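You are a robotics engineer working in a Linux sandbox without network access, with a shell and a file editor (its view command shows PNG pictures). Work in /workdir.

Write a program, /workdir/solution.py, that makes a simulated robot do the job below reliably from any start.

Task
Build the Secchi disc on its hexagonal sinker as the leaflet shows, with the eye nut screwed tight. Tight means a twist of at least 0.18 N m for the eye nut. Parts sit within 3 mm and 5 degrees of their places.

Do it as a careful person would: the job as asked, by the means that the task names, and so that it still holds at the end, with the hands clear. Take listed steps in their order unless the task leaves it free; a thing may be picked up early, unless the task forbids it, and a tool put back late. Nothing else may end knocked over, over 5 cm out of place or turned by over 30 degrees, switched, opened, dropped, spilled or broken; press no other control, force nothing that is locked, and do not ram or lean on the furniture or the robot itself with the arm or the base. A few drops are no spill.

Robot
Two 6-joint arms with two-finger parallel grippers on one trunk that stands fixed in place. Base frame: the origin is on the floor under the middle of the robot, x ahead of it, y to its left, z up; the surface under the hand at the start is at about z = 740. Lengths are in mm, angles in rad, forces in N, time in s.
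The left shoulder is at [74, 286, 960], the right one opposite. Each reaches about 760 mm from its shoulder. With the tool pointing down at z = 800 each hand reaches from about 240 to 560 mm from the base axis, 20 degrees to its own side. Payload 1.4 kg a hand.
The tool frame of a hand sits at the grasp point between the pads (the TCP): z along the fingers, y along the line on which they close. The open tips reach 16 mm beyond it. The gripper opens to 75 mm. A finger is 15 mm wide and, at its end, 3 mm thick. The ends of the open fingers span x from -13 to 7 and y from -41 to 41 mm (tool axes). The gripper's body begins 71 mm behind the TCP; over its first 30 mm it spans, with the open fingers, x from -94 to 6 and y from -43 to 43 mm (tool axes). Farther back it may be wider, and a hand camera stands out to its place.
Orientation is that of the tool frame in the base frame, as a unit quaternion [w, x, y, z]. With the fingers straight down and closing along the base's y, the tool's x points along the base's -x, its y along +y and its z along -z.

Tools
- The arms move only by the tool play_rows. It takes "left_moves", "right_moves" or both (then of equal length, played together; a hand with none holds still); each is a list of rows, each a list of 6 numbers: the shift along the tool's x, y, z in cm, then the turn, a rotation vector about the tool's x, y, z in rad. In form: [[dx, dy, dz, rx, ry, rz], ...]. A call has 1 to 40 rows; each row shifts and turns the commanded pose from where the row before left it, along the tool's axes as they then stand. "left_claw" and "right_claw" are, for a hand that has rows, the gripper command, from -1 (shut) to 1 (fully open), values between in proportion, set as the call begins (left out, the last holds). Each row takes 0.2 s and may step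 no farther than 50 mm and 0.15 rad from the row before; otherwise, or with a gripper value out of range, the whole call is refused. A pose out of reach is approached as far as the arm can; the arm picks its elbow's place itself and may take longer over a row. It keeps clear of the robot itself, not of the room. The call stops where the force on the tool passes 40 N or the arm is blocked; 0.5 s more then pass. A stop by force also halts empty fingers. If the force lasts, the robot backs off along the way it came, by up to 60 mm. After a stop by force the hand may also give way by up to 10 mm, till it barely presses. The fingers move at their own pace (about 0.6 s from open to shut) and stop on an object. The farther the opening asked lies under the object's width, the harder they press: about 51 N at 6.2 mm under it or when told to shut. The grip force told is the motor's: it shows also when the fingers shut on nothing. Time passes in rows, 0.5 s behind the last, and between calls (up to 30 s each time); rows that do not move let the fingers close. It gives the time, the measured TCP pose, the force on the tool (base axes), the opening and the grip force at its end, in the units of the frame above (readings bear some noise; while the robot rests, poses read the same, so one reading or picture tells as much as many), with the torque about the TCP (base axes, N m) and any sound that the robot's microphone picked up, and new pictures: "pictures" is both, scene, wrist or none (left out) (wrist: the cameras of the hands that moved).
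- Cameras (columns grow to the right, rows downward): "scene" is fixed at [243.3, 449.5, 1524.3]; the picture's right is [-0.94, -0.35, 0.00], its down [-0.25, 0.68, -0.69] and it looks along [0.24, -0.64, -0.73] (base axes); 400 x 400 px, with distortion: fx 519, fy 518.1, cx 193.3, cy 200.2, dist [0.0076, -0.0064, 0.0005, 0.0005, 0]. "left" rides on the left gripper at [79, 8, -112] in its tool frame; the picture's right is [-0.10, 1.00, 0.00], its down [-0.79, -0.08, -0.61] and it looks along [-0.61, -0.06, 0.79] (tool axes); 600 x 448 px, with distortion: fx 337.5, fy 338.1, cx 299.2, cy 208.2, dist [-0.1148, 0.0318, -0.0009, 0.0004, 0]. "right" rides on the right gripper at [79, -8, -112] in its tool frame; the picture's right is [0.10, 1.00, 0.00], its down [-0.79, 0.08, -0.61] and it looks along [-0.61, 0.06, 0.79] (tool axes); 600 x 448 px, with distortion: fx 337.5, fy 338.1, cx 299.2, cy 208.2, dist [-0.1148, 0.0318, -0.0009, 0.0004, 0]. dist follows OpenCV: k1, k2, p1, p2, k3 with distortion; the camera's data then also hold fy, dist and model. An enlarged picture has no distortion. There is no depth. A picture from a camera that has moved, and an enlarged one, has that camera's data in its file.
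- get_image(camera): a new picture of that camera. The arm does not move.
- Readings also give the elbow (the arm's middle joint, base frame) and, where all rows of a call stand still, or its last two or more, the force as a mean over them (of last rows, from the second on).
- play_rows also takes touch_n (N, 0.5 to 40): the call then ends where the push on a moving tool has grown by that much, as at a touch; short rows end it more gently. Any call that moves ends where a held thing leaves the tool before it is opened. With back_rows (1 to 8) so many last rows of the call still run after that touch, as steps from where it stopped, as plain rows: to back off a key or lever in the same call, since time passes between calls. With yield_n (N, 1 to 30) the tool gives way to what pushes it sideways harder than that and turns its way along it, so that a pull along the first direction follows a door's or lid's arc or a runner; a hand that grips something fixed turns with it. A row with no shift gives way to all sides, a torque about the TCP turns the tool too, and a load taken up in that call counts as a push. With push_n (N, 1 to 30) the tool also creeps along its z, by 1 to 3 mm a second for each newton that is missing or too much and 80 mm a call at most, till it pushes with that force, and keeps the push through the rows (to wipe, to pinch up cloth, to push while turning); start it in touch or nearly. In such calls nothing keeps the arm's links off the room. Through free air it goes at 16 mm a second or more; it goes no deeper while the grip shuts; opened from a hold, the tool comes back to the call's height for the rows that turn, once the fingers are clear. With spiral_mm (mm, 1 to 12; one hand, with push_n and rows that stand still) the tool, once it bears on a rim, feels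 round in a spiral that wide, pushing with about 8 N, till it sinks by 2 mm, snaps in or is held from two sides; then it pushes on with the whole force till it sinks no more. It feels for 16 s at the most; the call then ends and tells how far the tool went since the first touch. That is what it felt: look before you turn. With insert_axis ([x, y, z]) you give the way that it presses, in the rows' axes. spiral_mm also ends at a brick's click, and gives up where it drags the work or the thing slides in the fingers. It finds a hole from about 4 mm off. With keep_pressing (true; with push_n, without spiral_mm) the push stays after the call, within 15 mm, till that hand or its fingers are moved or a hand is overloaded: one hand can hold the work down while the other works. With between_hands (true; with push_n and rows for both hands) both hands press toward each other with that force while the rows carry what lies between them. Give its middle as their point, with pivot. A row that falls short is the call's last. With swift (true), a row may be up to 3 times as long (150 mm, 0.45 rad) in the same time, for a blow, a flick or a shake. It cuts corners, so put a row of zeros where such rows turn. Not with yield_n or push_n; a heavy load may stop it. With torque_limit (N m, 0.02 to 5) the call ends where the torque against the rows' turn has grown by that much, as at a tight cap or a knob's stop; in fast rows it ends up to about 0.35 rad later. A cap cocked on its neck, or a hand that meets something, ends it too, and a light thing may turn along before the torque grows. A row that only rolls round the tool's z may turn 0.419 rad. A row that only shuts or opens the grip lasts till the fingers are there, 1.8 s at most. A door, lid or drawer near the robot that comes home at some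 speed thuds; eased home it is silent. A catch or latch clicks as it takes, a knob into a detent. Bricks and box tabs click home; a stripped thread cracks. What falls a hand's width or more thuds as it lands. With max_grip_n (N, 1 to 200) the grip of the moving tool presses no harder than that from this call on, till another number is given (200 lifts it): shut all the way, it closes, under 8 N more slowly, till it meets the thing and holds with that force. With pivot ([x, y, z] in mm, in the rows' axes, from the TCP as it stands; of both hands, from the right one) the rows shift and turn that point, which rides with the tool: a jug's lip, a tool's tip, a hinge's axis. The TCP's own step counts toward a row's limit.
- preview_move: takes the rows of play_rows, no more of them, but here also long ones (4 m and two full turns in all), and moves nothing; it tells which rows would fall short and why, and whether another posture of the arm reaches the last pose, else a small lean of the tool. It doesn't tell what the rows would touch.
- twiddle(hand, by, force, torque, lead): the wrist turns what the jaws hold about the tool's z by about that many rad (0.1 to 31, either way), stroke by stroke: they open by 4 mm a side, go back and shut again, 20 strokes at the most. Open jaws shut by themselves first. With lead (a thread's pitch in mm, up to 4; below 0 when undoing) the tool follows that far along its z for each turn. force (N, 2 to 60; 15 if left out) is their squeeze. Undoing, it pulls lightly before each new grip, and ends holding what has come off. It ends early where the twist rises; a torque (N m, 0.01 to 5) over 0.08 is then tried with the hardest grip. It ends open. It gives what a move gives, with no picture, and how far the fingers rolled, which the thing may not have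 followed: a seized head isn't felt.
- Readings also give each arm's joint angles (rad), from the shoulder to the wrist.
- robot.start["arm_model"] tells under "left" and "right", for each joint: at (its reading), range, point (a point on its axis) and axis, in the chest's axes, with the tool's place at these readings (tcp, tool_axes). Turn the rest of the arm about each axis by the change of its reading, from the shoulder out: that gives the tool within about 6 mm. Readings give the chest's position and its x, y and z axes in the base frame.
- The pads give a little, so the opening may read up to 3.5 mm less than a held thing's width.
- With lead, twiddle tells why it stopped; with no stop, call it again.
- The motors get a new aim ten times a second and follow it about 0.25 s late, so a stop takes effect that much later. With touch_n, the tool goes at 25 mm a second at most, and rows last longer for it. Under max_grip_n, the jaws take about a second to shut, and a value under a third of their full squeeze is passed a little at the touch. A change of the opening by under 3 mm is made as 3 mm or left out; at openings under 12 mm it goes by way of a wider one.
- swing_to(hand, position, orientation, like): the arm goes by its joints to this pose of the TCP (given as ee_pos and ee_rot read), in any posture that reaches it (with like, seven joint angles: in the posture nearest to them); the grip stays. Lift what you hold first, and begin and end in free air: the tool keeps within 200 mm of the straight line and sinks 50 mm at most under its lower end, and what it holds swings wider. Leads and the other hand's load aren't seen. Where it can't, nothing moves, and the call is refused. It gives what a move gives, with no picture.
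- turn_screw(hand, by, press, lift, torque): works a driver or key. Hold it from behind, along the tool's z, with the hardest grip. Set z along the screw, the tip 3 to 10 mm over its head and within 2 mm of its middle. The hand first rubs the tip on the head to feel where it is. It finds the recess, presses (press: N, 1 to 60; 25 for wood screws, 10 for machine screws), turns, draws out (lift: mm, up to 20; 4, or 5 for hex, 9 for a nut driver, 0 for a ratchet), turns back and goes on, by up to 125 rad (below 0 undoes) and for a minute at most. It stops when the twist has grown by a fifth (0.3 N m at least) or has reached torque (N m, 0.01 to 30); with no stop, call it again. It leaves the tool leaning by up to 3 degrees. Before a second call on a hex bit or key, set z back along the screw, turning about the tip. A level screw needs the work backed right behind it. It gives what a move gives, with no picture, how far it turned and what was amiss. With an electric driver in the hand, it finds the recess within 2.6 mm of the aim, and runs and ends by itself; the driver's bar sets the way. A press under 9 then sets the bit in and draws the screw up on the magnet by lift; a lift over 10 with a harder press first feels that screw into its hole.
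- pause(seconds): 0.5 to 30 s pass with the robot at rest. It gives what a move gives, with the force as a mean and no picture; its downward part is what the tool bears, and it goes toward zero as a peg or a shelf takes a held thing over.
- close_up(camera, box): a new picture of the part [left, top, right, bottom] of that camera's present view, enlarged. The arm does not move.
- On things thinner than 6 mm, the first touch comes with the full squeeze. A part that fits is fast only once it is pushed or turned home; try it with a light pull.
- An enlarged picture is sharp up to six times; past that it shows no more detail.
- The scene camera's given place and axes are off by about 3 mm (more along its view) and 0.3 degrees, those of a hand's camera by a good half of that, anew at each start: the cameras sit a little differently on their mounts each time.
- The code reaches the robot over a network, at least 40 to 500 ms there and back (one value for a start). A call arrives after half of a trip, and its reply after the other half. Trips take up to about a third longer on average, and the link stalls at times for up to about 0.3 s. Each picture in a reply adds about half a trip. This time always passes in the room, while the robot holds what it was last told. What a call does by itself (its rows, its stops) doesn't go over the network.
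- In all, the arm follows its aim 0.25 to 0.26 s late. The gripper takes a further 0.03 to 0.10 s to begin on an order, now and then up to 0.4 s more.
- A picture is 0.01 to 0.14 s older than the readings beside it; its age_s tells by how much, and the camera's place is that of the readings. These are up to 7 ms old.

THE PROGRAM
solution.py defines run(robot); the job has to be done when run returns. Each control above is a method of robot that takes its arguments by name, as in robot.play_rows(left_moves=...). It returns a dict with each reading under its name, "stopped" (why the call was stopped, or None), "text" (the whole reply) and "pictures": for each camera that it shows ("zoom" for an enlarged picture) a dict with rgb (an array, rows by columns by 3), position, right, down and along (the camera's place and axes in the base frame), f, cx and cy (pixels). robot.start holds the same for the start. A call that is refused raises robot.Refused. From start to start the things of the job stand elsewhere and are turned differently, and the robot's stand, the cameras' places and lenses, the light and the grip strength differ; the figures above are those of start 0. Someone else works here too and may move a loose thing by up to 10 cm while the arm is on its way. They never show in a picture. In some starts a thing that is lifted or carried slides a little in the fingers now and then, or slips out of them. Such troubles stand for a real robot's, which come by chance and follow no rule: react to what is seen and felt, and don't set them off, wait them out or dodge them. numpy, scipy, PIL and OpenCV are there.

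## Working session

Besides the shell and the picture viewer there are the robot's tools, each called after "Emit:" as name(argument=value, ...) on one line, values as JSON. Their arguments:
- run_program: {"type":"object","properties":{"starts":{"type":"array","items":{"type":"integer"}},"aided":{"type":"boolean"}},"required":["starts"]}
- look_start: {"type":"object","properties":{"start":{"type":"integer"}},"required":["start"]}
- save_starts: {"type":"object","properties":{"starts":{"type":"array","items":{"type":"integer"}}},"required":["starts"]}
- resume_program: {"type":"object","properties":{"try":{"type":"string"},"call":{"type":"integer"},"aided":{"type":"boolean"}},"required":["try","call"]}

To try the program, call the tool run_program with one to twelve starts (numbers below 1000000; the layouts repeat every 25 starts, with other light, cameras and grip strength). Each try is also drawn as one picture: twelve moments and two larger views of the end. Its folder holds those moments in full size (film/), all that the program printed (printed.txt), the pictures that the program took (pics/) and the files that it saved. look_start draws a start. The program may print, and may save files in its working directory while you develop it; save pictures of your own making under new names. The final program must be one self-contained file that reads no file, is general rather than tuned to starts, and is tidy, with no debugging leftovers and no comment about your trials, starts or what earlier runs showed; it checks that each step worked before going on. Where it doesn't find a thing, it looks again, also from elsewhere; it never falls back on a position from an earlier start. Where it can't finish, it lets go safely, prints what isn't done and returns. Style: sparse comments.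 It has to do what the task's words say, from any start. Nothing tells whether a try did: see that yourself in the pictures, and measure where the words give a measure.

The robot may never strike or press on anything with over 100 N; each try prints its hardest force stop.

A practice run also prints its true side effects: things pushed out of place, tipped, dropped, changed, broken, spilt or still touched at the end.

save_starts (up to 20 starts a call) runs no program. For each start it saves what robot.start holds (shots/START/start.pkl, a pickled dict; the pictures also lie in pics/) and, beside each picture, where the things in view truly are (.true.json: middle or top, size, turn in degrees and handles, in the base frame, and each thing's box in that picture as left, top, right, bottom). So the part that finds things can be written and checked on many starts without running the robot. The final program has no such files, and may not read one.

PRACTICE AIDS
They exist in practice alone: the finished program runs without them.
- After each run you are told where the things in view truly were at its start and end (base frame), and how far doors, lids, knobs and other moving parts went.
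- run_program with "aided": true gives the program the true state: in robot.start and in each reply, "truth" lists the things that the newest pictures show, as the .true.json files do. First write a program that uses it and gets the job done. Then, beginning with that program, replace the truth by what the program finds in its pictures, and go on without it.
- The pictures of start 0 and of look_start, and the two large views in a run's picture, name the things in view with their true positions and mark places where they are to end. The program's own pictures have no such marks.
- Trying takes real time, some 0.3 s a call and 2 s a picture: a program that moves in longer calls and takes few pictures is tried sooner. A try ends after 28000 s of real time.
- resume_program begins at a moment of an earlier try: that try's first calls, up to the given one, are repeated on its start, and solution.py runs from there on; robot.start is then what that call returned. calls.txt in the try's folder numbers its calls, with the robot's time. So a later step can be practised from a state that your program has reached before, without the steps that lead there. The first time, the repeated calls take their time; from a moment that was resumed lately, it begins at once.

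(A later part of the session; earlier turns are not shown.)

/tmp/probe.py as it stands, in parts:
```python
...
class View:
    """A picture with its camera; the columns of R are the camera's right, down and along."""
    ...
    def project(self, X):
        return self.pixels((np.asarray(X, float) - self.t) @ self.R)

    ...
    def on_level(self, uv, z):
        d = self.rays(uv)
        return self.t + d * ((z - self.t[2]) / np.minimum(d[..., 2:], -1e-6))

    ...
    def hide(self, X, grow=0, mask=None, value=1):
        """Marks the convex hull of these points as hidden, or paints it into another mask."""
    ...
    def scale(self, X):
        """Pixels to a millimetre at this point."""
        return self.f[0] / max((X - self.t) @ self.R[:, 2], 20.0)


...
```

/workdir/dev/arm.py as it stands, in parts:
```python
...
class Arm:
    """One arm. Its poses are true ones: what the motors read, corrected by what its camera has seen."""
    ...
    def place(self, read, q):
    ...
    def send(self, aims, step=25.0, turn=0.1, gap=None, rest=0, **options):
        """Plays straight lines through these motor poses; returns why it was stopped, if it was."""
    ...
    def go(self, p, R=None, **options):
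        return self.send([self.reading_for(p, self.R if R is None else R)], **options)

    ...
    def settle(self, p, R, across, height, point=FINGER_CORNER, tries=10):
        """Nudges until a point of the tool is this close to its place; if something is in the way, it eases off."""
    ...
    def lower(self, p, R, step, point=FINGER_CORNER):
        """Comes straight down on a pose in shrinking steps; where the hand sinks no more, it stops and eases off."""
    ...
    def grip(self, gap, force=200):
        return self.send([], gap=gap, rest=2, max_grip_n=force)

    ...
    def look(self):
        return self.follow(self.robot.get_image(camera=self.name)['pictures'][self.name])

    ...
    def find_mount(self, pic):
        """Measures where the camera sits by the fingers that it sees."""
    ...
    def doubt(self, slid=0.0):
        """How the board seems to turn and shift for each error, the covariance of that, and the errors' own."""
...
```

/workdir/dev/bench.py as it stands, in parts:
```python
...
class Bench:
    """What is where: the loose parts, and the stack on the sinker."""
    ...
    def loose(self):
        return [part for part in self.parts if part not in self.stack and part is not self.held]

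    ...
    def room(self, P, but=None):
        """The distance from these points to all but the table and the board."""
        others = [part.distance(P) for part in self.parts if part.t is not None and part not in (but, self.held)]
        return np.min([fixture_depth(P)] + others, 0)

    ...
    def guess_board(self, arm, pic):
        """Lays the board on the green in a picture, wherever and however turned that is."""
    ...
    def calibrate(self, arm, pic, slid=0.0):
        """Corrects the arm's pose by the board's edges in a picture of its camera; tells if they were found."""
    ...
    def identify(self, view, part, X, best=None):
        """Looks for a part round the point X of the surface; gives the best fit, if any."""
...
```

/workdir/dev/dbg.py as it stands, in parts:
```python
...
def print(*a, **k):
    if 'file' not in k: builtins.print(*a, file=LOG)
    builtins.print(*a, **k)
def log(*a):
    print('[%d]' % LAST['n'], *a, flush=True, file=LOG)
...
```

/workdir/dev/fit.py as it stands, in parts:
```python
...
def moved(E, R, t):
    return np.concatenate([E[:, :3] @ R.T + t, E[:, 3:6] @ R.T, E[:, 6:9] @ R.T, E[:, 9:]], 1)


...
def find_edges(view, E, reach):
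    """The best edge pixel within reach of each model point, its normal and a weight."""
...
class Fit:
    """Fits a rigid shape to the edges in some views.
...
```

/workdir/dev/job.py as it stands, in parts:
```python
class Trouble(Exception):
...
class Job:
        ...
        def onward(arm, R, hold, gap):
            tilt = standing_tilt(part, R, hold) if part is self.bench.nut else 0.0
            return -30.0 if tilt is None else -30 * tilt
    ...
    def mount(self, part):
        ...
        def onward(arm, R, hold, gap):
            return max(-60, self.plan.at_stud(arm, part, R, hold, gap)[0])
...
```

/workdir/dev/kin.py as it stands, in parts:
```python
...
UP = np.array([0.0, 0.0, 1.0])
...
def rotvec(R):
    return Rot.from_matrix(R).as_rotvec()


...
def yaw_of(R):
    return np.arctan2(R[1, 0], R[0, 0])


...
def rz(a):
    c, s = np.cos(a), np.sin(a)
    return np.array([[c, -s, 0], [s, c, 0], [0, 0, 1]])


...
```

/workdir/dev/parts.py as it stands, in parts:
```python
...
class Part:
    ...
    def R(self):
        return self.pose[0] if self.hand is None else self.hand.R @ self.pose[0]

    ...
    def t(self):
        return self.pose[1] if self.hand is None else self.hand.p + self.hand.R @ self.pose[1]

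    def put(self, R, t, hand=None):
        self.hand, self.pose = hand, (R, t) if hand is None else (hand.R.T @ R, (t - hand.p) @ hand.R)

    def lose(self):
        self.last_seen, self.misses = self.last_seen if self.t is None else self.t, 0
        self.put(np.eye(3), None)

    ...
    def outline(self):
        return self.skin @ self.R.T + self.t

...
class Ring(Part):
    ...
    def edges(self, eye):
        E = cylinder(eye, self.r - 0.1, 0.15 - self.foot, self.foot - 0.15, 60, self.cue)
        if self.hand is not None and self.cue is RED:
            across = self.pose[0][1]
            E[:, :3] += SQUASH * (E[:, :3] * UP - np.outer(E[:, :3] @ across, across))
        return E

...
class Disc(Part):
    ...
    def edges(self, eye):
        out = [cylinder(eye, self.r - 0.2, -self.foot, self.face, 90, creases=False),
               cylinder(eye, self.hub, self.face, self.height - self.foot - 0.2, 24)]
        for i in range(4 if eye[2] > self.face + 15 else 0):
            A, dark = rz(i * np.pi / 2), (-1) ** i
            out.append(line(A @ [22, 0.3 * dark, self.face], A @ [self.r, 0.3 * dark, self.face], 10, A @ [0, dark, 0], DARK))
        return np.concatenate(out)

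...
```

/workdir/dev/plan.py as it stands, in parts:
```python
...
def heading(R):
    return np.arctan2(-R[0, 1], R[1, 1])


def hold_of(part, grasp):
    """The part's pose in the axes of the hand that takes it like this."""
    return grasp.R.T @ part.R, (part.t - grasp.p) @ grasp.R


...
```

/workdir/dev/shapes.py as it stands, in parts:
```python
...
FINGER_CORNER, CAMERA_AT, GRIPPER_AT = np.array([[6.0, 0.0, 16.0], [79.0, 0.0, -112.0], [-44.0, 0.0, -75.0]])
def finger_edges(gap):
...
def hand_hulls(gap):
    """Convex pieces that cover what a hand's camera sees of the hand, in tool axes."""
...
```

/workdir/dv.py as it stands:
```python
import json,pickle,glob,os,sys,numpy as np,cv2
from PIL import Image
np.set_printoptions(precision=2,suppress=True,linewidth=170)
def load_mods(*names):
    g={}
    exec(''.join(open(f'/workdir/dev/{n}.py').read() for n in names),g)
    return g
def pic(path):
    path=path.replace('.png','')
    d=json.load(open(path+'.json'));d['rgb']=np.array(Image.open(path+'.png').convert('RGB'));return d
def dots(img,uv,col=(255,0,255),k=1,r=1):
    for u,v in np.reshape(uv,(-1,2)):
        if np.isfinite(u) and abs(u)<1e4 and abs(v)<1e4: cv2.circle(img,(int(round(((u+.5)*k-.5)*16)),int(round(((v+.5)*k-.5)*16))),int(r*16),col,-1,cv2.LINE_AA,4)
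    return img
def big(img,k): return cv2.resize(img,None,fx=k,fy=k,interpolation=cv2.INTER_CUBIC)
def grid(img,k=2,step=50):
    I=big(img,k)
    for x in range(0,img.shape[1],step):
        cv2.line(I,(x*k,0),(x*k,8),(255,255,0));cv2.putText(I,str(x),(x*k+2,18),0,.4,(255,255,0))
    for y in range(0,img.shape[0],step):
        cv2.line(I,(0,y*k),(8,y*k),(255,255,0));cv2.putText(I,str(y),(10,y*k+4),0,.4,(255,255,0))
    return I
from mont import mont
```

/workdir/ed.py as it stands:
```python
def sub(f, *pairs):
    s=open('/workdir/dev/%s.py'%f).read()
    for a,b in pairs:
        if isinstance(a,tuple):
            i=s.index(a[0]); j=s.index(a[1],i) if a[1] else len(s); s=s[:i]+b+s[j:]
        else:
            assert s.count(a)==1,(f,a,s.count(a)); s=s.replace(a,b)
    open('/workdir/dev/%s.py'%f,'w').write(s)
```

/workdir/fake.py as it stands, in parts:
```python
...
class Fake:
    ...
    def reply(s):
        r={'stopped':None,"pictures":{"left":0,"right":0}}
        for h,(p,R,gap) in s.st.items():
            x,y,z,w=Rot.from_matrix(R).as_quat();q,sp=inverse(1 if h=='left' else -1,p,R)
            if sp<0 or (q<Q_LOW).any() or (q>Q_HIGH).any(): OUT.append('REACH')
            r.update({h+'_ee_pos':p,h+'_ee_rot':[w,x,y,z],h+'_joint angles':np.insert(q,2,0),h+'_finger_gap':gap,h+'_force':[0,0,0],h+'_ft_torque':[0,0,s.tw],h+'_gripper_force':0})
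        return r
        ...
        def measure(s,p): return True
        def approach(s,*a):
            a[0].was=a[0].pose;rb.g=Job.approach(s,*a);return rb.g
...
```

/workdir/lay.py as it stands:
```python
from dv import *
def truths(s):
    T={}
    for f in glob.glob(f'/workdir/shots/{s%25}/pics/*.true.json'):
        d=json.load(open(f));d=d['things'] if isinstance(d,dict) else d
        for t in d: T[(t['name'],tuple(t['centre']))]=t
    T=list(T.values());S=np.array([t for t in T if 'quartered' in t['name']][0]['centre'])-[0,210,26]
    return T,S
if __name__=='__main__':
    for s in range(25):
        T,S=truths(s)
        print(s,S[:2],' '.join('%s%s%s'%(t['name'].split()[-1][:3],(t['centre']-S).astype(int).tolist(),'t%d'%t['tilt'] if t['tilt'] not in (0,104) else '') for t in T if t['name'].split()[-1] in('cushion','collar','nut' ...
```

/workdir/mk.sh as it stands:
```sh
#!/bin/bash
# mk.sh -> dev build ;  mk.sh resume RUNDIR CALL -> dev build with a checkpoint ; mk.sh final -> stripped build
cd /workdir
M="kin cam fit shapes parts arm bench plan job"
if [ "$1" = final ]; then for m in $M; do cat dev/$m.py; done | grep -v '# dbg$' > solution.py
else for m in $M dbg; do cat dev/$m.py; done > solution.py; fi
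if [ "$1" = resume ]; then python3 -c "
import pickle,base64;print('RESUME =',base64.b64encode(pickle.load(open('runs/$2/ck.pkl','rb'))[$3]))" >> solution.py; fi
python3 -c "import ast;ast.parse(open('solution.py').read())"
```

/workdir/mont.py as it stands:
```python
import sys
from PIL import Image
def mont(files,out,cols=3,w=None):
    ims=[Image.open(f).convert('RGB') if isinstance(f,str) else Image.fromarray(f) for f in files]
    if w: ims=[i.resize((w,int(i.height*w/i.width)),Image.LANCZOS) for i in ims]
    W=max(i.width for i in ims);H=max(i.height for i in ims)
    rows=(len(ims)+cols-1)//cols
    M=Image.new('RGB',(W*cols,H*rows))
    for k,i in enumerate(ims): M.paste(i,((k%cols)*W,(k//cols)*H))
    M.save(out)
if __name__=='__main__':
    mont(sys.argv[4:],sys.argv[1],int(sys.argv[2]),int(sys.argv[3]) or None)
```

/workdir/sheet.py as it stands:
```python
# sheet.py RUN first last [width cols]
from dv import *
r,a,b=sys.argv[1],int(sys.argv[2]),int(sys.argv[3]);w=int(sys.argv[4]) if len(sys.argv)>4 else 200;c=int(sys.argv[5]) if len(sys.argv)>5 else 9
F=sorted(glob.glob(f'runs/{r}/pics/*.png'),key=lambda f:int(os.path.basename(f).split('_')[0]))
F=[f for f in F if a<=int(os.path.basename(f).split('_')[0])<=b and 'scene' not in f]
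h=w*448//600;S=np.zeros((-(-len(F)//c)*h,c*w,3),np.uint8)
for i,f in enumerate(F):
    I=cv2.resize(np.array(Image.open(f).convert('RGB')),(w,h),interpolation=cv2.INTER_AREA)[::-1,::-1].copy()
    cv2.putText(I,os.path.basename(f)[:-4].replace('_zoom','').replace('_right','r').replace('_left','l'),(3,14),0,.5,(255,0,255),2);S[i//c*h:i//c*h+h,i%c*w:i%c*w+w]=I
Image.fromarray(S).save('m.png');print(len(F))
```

View /workdir/m.png

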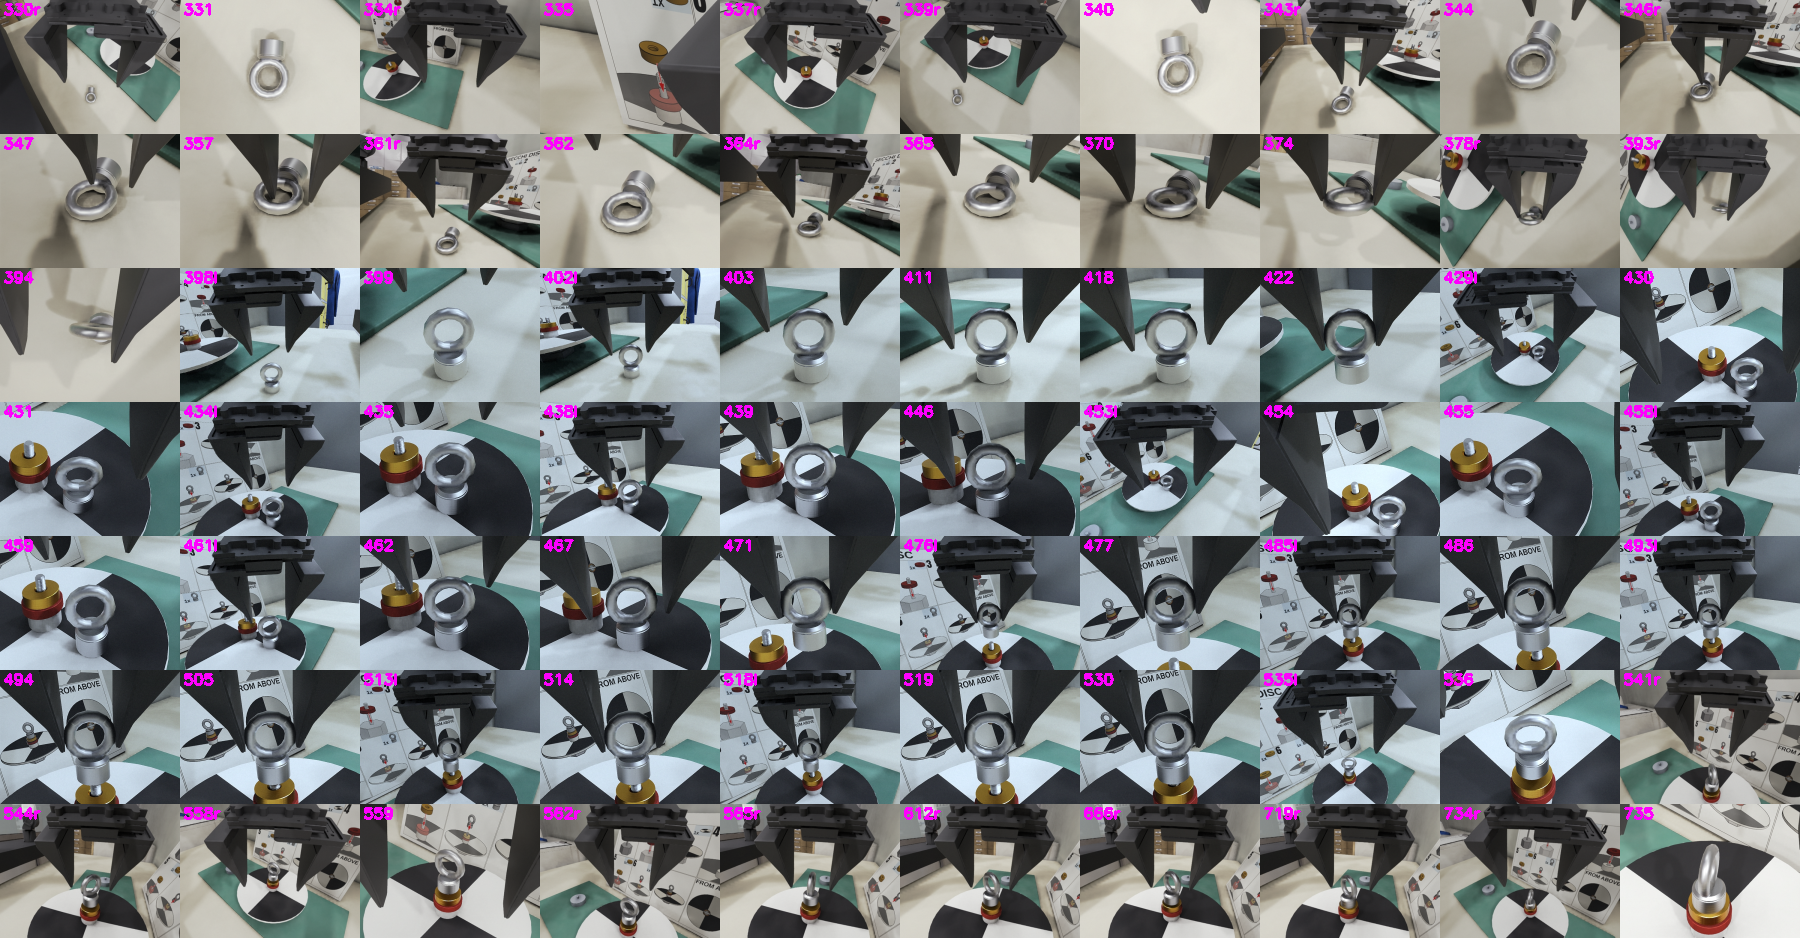

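```bash
cd /workdir && python3 sheet.py 028_start207 380 900 225 8; tail -130 runs/028_start207/calls.txt | awk '{printf "%s ", $2}'
```

```text
15
573.6 574.8 579.0 580.9 582.7 584.7 586.5 588.3 590.1 591.8 593.4 598.2 599.2 603.4 605.2 607.0 608.8 610.6 612.5 614.3 615.9 617.5 622.4 622.6 623.9 628.1 629.9 631.7 633.5 635.3 637.2 639.1 640.7 642.5 647.6 648.6 653.0 654.9 656.7 658.5 660.3 662.1 663.9 665.5 667.1 672.0 672.9 677.1 679.0 680.8 682.6 684.4 686.2 688.0 689.6 691.0 695.9 696.9 701.1 702.9 704.7 706.6 708.5 710.3 712.1 713.7 715.5 720.5 720.8 722.0 723.0 727.2 729.1 731.0 732.8 734.6 736.4 738.2 739.9 741.5 746.3 747.3 751.6 753.4 755.2 757.0 758.8 760.7 762.5 764.1 765.6 770.5 771.5 772.5 776.7 778.6 780.5 782.3 784.1 785.9 787.7 789.4 790.8 795.8 796.8 797.8 802.2 804.2 806.1 807.9 809.6 811.5 813.7 815.3 816.9 821.7 822.1 823.3 824.3 828.7 831.1 832.6 834.0 835.4 837.9 839.2 843.1 843.3 843.9 848.9 
```

View /workdir/m.png

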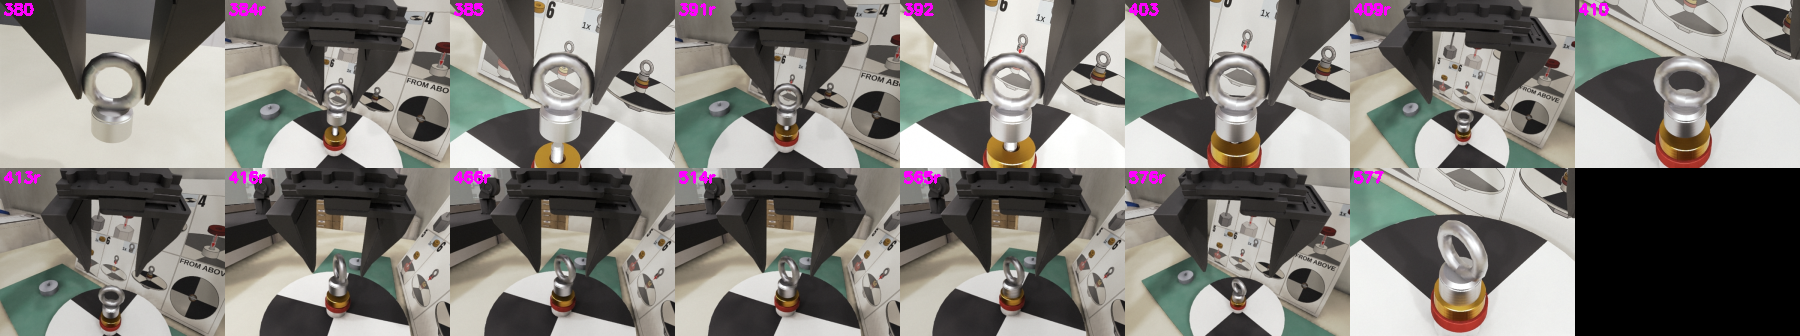

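```bash
cd /workdir && cat > dy.py <<'EOF'
# disc yaw in the pictures taken between the strokes (raw camera poses)
from dv import *
g=load_mods('kin','cam','fit','shapes','parts','arm','bench');globals().update(g)
for r in sys.argv[1:]:
    F=sorted(glob.glob(f'runs/{r}/pics/*.png'),key=lambda f:int(os.path.basename(f).split('_')[0]))
    F=[f for f in F if 'zoom' not in f and 'scene' not in f][-9:-1]
    last=np.array(pic(F[-1])['position']);out=[];D=Disc();best=None
    for f in F:
        p=pic(f)
        if np.linalg.norm(np.array(p['position'])-last)>15: continue
        v=View(p);name='left' if 'left' in f else 'right';s=1 if name=='left' else -1
        C=np.array([[-0.1*s,1,0],[-0.79,-0.08*s,-0.61],[-0.61,-0.06*s,0.79]]).T;u,_,vt=np.linalg.svd(C);R=v.R@(u@vt).T;tcp=v.t-R@[79,8*s,-112]
        for h in hand_hulls(54): v.hide(h@R.T+tcp,4)
        if best is None:
            c=tcp+R@FINGER_CORNER+[0,0,-44]
            fits=[Fit([v],D.edges,rz(a),c+d,[.08,.08,.15,10,10,10],(20,14,9,6,4,3,2,1)) for a in (0,np.pi/2) for d in np.mgrid[-8:9:8,-8:9:8,-8:9:8].reshape(3,-1).T]
            best=max(fits,key=lambda f:f.support)
        best=Fit([v],D.edges,best.R,best.t,[.03,.03,.15,4,4,4],(9,6,4,3,2,1))
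        out.append('%s %.1f (%.2f)'%(os.path.basename(f)[:-4],np.degrees(yaw_of(best.R)),best.support))
    print(r,' | '.join(out))
EOF
OMP_NUM_THREADS=1 python3 dy.py 028_start20{0,1,2,4,5,6,7,8} 028_start21{0,1} 024_start{132,147,142}
```

```text
028_start200 426_right 1.7 (0.74) | 475_right 0.3 (0.71) | 523_right 0.2 (0.75) | 572_right 0.1 (0.73)
028_start201 544_right 1.9 (0.75) | 565_right 3.0 (0.74) | 612_right -0.1 (0.76) | 666_right -0.1 (0.73) | 719_right 0.2 (0.74)
028_start202 471_right -0.4 (0.74) | 522_right -3.3 (0.75) | 574_right -3.3 (0.71) | 629_right -3.2 (0.71)
028_start204 401_right 4.0 (0.73) | 457_right 2.0 (0.70) | 510_right 1.8 (0.73) | 565_right 1.4 (0.72)
028_start205 573_left 3.0 (0.63) | 701_left -2.3 (0.22) | 753_left 0.2 (0.26) | 806_left 2.3 (0.33)
028_start206 377_right 2.6 (0.71) | 422_right 1.3 (0.72) | 471_right 0.2 (0.73) | 517_right -0.1 (0.73)
028_start207 416_right 2.2 (0.73) | 466_right -0.2 (0.73) | 514_right -1.3 (0.75) | 565_right -4.2 (0.76)
028_start208 381_right -0.7 (0.69) | 429_right -2.5 (0.74) | 482_right -2.3 (0.74) | 537_right -1.9 (0.73)
028_start210 521_right 0.0 (0.76) | 574_right -2.0 (0.75) | 626_right -2.8 (0.76) | 678_right -4.3 (0.74)
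028_start211 438_right -0.3 (0.72) | 446_right -0.4 (0.70) | 472_left 3.6 (0.72) | 600_left 1.5 (0.74) | 650_left 1.5 (0.74) | 700_left 1.7 (0.72)
024_start132 970_right 1.8 (0.73) | 1023_right 0.1 (0.71) | 1073_right -1.9 (0.73) | 1127_right -2.9 (0.71)
024_start147 410_left 1.9 (0.72) | 464_left -0.4 (0.74) | 513_left -1.7 (0.75) | 560_left -2.2 (0.75)
024_start142 452_right 0.9 (0.73) | 496_right -1.3 (0.70) | 543_right -2.1 (0.71) | 592_right -2.8 (0.73)
```

```bash
cd /workdir
cat > t.py <<'EOF'
from ed import sub
sub('arm',
("""        self.find_mount(robot.start['pictures'][name])
""", """        self.lens, self.mount, self.mount_support = View(robot.start['pictures'][name]), np.zeros(3), 0.0
        self.lens.R, self.lens.t = self.read[1].T @ self.lens.R, (self.lens.t - self.read[0]) @ self.read[1]
        self.find_mount(robot.start['pictures'][name])
"""),
(("    def find_mount(self, pic):", "    def doubt("), '''    def find_mount(self, pic):
        """Measures where the camera sits by the fingers that it sees; the clearest picture counts."""
        view, along = View(pic), np.r_[0, 0, 0, self.lens.R[:, 2]]
        view.R, view.t = self.lens.R, self.lens.t - self.mount
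        cov = np.diag([1e-10] * 3 + [4.0] * 3) + 16 * np.outer(along, along)
        for depth in (0, -7, 7):
            fit = Fit([view], lambda eye: finger_edges(self.gap), np.eye(3), np.zeros(3), cov, (6, 4, 3, 2, 1, 1), depth * along)
            if fit.support > self.mount_support:
                self.lens.t, self.mount, self.mount_support = view.t - fit.t, -fit.t, fit.support
        log('mount', self.name, self.mount, round(self.mount_support, 2))  # dbg
        return self.mount_support > 0.55

'''),
("""        for i in range(0, len(rows), 40):
""", """        short = False
        for i in range(0, len(rows), 40):
"""),
("""                return self.reply['stopped']
        astray = np.linalg.norm(p0 - self.read[0]) > 30 or np.linalg.norm(rotvec(R0.T @ self.read[1])) > 0.15
        self.aim = self.read if astray else (p0, R0)
""", """                return self.reply['stopped']
            short = short or 'out of reach' in self.reply['text']
        lag = max(np.linalg.norm(p0 - self.read[0]), 200 * np.linalg.norm(rotvec(R0.T @ self.read[1])))
        if short: log('SHORT', round(lag), self.reply['text'].split('out of reach')[-1][:130])  # dbg
        self.aim = self.read if lag > (12 if short else 50) else (p0, R0)
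"""),
('''        """Comes straight down on a pose in shrinking steps; where the hand sinks no more, it stops and eases off."""''',
 '''        """Comes straight down on a pose in shrinking steps; where the hand sinks no more, it eases off and tells so."""'''),
("""(sideways, sideways, 1), step=4):
                return
""", """(sideways, sideways, 1), step=4):
                return True
"""),
("""            self.send([easy], step=4)
""", """            self.send([easy], step=4)
        return above > 0.7
"""))
sub('parts',
('''    def placed_edges(self, eye):''', '''    def hulls(self):
        return [self.outline()]

    def placed_edges(self, eye):'''),
('''    def stands(self):''', '''    def hulls(self):
        return np.split(self.outline(), 2)

    def stands(self):'''))
sub('bench',
("""                view.hide(hull)
        return view
""", """                view.hide(hull)
        for other in self.loose():
            if other not in (part, disc) and other.t is not None and view.scale(other.t) > 1.04 * view.scale(X):
                for hull in other.hulls():
                    view.hide(hull, int(1.5 * view.scale(other.t)))
        return view
"""))
sub('plan',
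("self.bench, self.bad_spots = bench, []", "self.bench, self.bad_spots, self.bad_grasps = bench, [], []"),
('''    def grasp(self, arms, part, onward):''', '''    def drawbacks(self, part, g):
        """What speaks against a grasp: things between the camera and the part, and like grasps that have failed."""
        P = part.outline()[::3] + 2 * UP
        sight = g.p + g.R @ CAMERA_AT - P
        hidden = (self.bench.room(P[:, None] + np.linspace(0.05, 0.7, 14)[:, None] * sight[:, None], part) < 0).any(1)
        failed = [np.exp(-np.linalg.norm(rotvec(bad.R @ g.R.T)) ** 2 / 0.3) for bad in self.bad_grasps
                  if bad.arm is g.arm and np.linalg.norm(bad.p - g.p) < 12]
        return 25 * hidden.mean() + 10 * sum(failed)

    def grasp(self, arms, part, onward):'''),
("""            merit = g.merit + onward(g.arm, g.R, hold_of(part, g), g.gap)
""", """            merit = g.merit - self.drawbacks(part, g) + onward(g.arm, g.R, hold_of(part, g), g.gap)
"""))
sub('job',
("fit.count > 30 and", "fit.count > max(30, 45 - part.misses) and"),
("if self.bench.guess_board(arm, pic) and", "if arm.find_mount(pic) and self.bench.guess_board(arm, pic) and"),
(("    def pick(self, part, onward):", "        arm.grip(0, part.force)"), '''    def reach_round(self, part, g):
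        """Brings the open fingers down round a part, by what the camera sees of it; gives the tool's place."""
        arm, planned, stops = g.arm, part.t, 0
        allowed = np.array([1.7, 2.5, 1.7] if g.width > 15 else [3.5, 4.0, 2.5])
        arm.go(g.p + 14 * UP, g.R, step=8, gap=g.gap)
        arm.settle(g.p + 14 * UP, g.R, 2.0, 3.0)
        self.bench.calibrate(arm, arm.look())
        for attempt in range(6):
            if not self.measure(part) or np.linalg.norm(part.t - planned) > 6:
                raise Trouble('the %s is not where it was' % part.name)
            p = g.p + (part.t - planned) * [1, 1, 0.5]
            miss = arm.miss(p, g.R, FINGER_CORNER) @ rz(heading(g.R))
            log('miss', miss, arm.force, stops)  # dbg
            if (np.abs(miss - 0.4 * UP) < allowed + 0.15 * attempt + 1.5 * stops * UP).all():
                return
            if stops == 2:
                break
            arm.settle(p + (4 - miss[2] * (stops > 0)) * UP, g.R, 1.0, 1.8)
            stops += arm.lower(p, g.R, 3)
        raise Trouble('the fingers do not get to the %s' % part.name)

    def pick(self, part, onward):
        """Takes a part with a grasp that `onward` rates well."""
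        g = self.approach(part, onward)
        arm = g.arm
        self.plan.bad_grasps.append(g)
        self.reach_round(part, g)
'''),
("; gives the tool's place.", "."),
("arm.reply[arm.name + '_gripper_force'], arm.p - p, arm.force)", "arm.reply[arm.name + '_gripper_force'], arm.p - g.p, arm.force)"),
("""        part.put(part.R, part.t, arm)
        part.steady""", """        self.plan.bad_grasps.pop()
        part.put(part.R, part.t, arm)
        part.steady"""))
sub('dbg', ("        robot.start['pictures'] = dict(left=None, right=None); Arm.find_mount = lambda *a: None\n",
 "        blank = dict(rgb=np.zeros((8, 8, 3), np.uint8), right=[1, 0, 0], down=[0, 1, 0], along=[0, 0, 1], position=[0, 0, 0], f=1, cx=0, cy=0)\n        robot.start['pictures'] = dict(left=blank, right=blank); Arm.find_mount = lambda *a: None\n"))
EOF
python3 t.py && ./mk.sh && cat > mt3.py <<'EOF'
from dv import *
import types,time
g=load_mods('kin','cam','fit','shapes','parts','arm');globals().update(g);g['log']=lambda *a:0
M=[];t0=time.time()
for s in list(range(25))+list(range(200,212)):
    S=pickle.load(open(f'shots/{s}/start.pkl','rb'))
    for n in ('right','left'):
        a=Arm(types.SimpleNamespace(start=S),n);M.append(np.r_[a.mount@a.lens.R,a.mount_support])
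        if a.mount_support<.72 or s in(203,207): print(s,n,a.mount,a.mount_support)
M=np.array(M);print(M.mean(0),M.std(0),M.min(0),M.max(0),time.time()-t0)
EOF
OMP_NUM_THREADS=1 python3 mt3.py; sed -n 1,60p fake.py | grep -n -E "find_mount|text|lower|reach|pick" 
```

```text
4 left [-1.42 -1.23  0.49] 0.7067559659014383
203 right [ 3.28 -0.29 -1.68] 0.9014788298736537
203 left [ 3.53 -1.29 -8.04] 0.7420204436940214
207 right [1.04 0.05 0.53] 0.8952811668471502
207 left [ 5.04  1.22 -2.35] 0.727411419709702
[0.11 0.04 0.12 0.85] [0.99 1.21 2.28 0.06] [-2.04 -2.62 -8.44  0.71] [2.72 3.62 4.88 0.94] 2.9873642921447754
13:Arm.find_mount=lambda *a:0
```

```bash
cd /workdir && cat > nt2.py <<'EOF'
# nut identification on raw zooms of a final-build run: nt2.py
from dv import *
g=load_mods('kin','cam','fit','shapes','parts','arm','bench');globals().update(g)
B=Bench();B.disc.lose();out=[]
for r,n in [(200,331),(200,339),(200,350),(200,360),(200,367),(201,331)]:
    v=View(pic(f'runs/028_start{r}/pics/{n}_zoom'));v.t=v.t-[492+100,0,748]
    best=None
    for dz in (-12,0,12):
        w=View(pic(f'runs/028_start{r}/pics/{n}_zoom'));w.t=v.t+[0,0,dz]
        X=w.on_level([300,224],0)-8*UP
        f=B.identify(w,B.nut,X)
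        if best is None or f.evidence>best[0].evidence: best=f,w
        print(r,n,dz,'%.2f %d'%(f.support,f.count),f.R[:,2],f.t[2].round(1),end=' | ')
    print();f,w=best
    E=moved(B.nut.edges((w.t-f.t)@f.R),f.R,f.t);seen,nrm,wt=find_edges(w,E,2);uv=w.project(E[:,:3]);ok=(wt>.5)&(np.linalg.norm(seen-uv,axis=1)<1.5)
    I=big(w.rgb[104:344,180:420],2);dots(I,uv[ok]-[180,104],(0,200,0),2,1.5);dots(I,uv[~ok]-[180,104],(255,0,0),2,1.5);out.append(I)
mont(out,'m.png',3)
EOF
OMP_NUM_THREADS=1 python3 nt2.py
```

```text
200 331 -12 0.59 89 [-0.01 -0.04  1.  ] 17.9 | 200 331 0 0.67 89 [ 0.02 -0.04  1.  ] 22.8 | 200 331 12 0.58 92 [ 0.09 -0.04  1.  ] 24.9 | 
200 339 -12 0.48 90 [ 0.08 -0.08  0.99] 24.5 | 200 339 0 0.62 84 [ 0.04 -0.04  1.  ] 23.1 | 200 339 12 0.57 84 [ 0.04 -0.04  1.  ] 27.2 | 
200 350 -12 0.66 102 [ 0.   -0.04  1.  ] 19.3 | 200 350 0 0.67 103 [ 0.01 -0.03  1.  ] 27.1 | 200 350 12 0.55 112 [ 0.04 -0.01  1.  ] 27.0 | 
200 360 -12 0.58 103 [-0.06 -0.01  1.  ] 19.6 | 200 360 0 0.66 105 [ 0.   -0.04  1.  ] 22.6 | 200 360 12 0.60 109 [ 0.08 -0.05  1.  ] 25.0 | 
200 367 -12 0.63 82 [ 0.01 -0.02  1.  ] 20.0 | 200 367 0 0.50 85 [ 0.04 -0.01  1.  ] 22.4 | 200 367 12 0.69 82 [ 0.03 -0.05  1.  ] 27.1 | 
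201 331 -12 0.64 116 [-0.59 -0.75 -0.3 ] -2.2 | 201 331 0 0.56 118 [-0.48 -0.85 -0.21] -2.1 | 201 331 12 0.60 124 [-0.64 -0.66 -0.38] 2.8 | 
```

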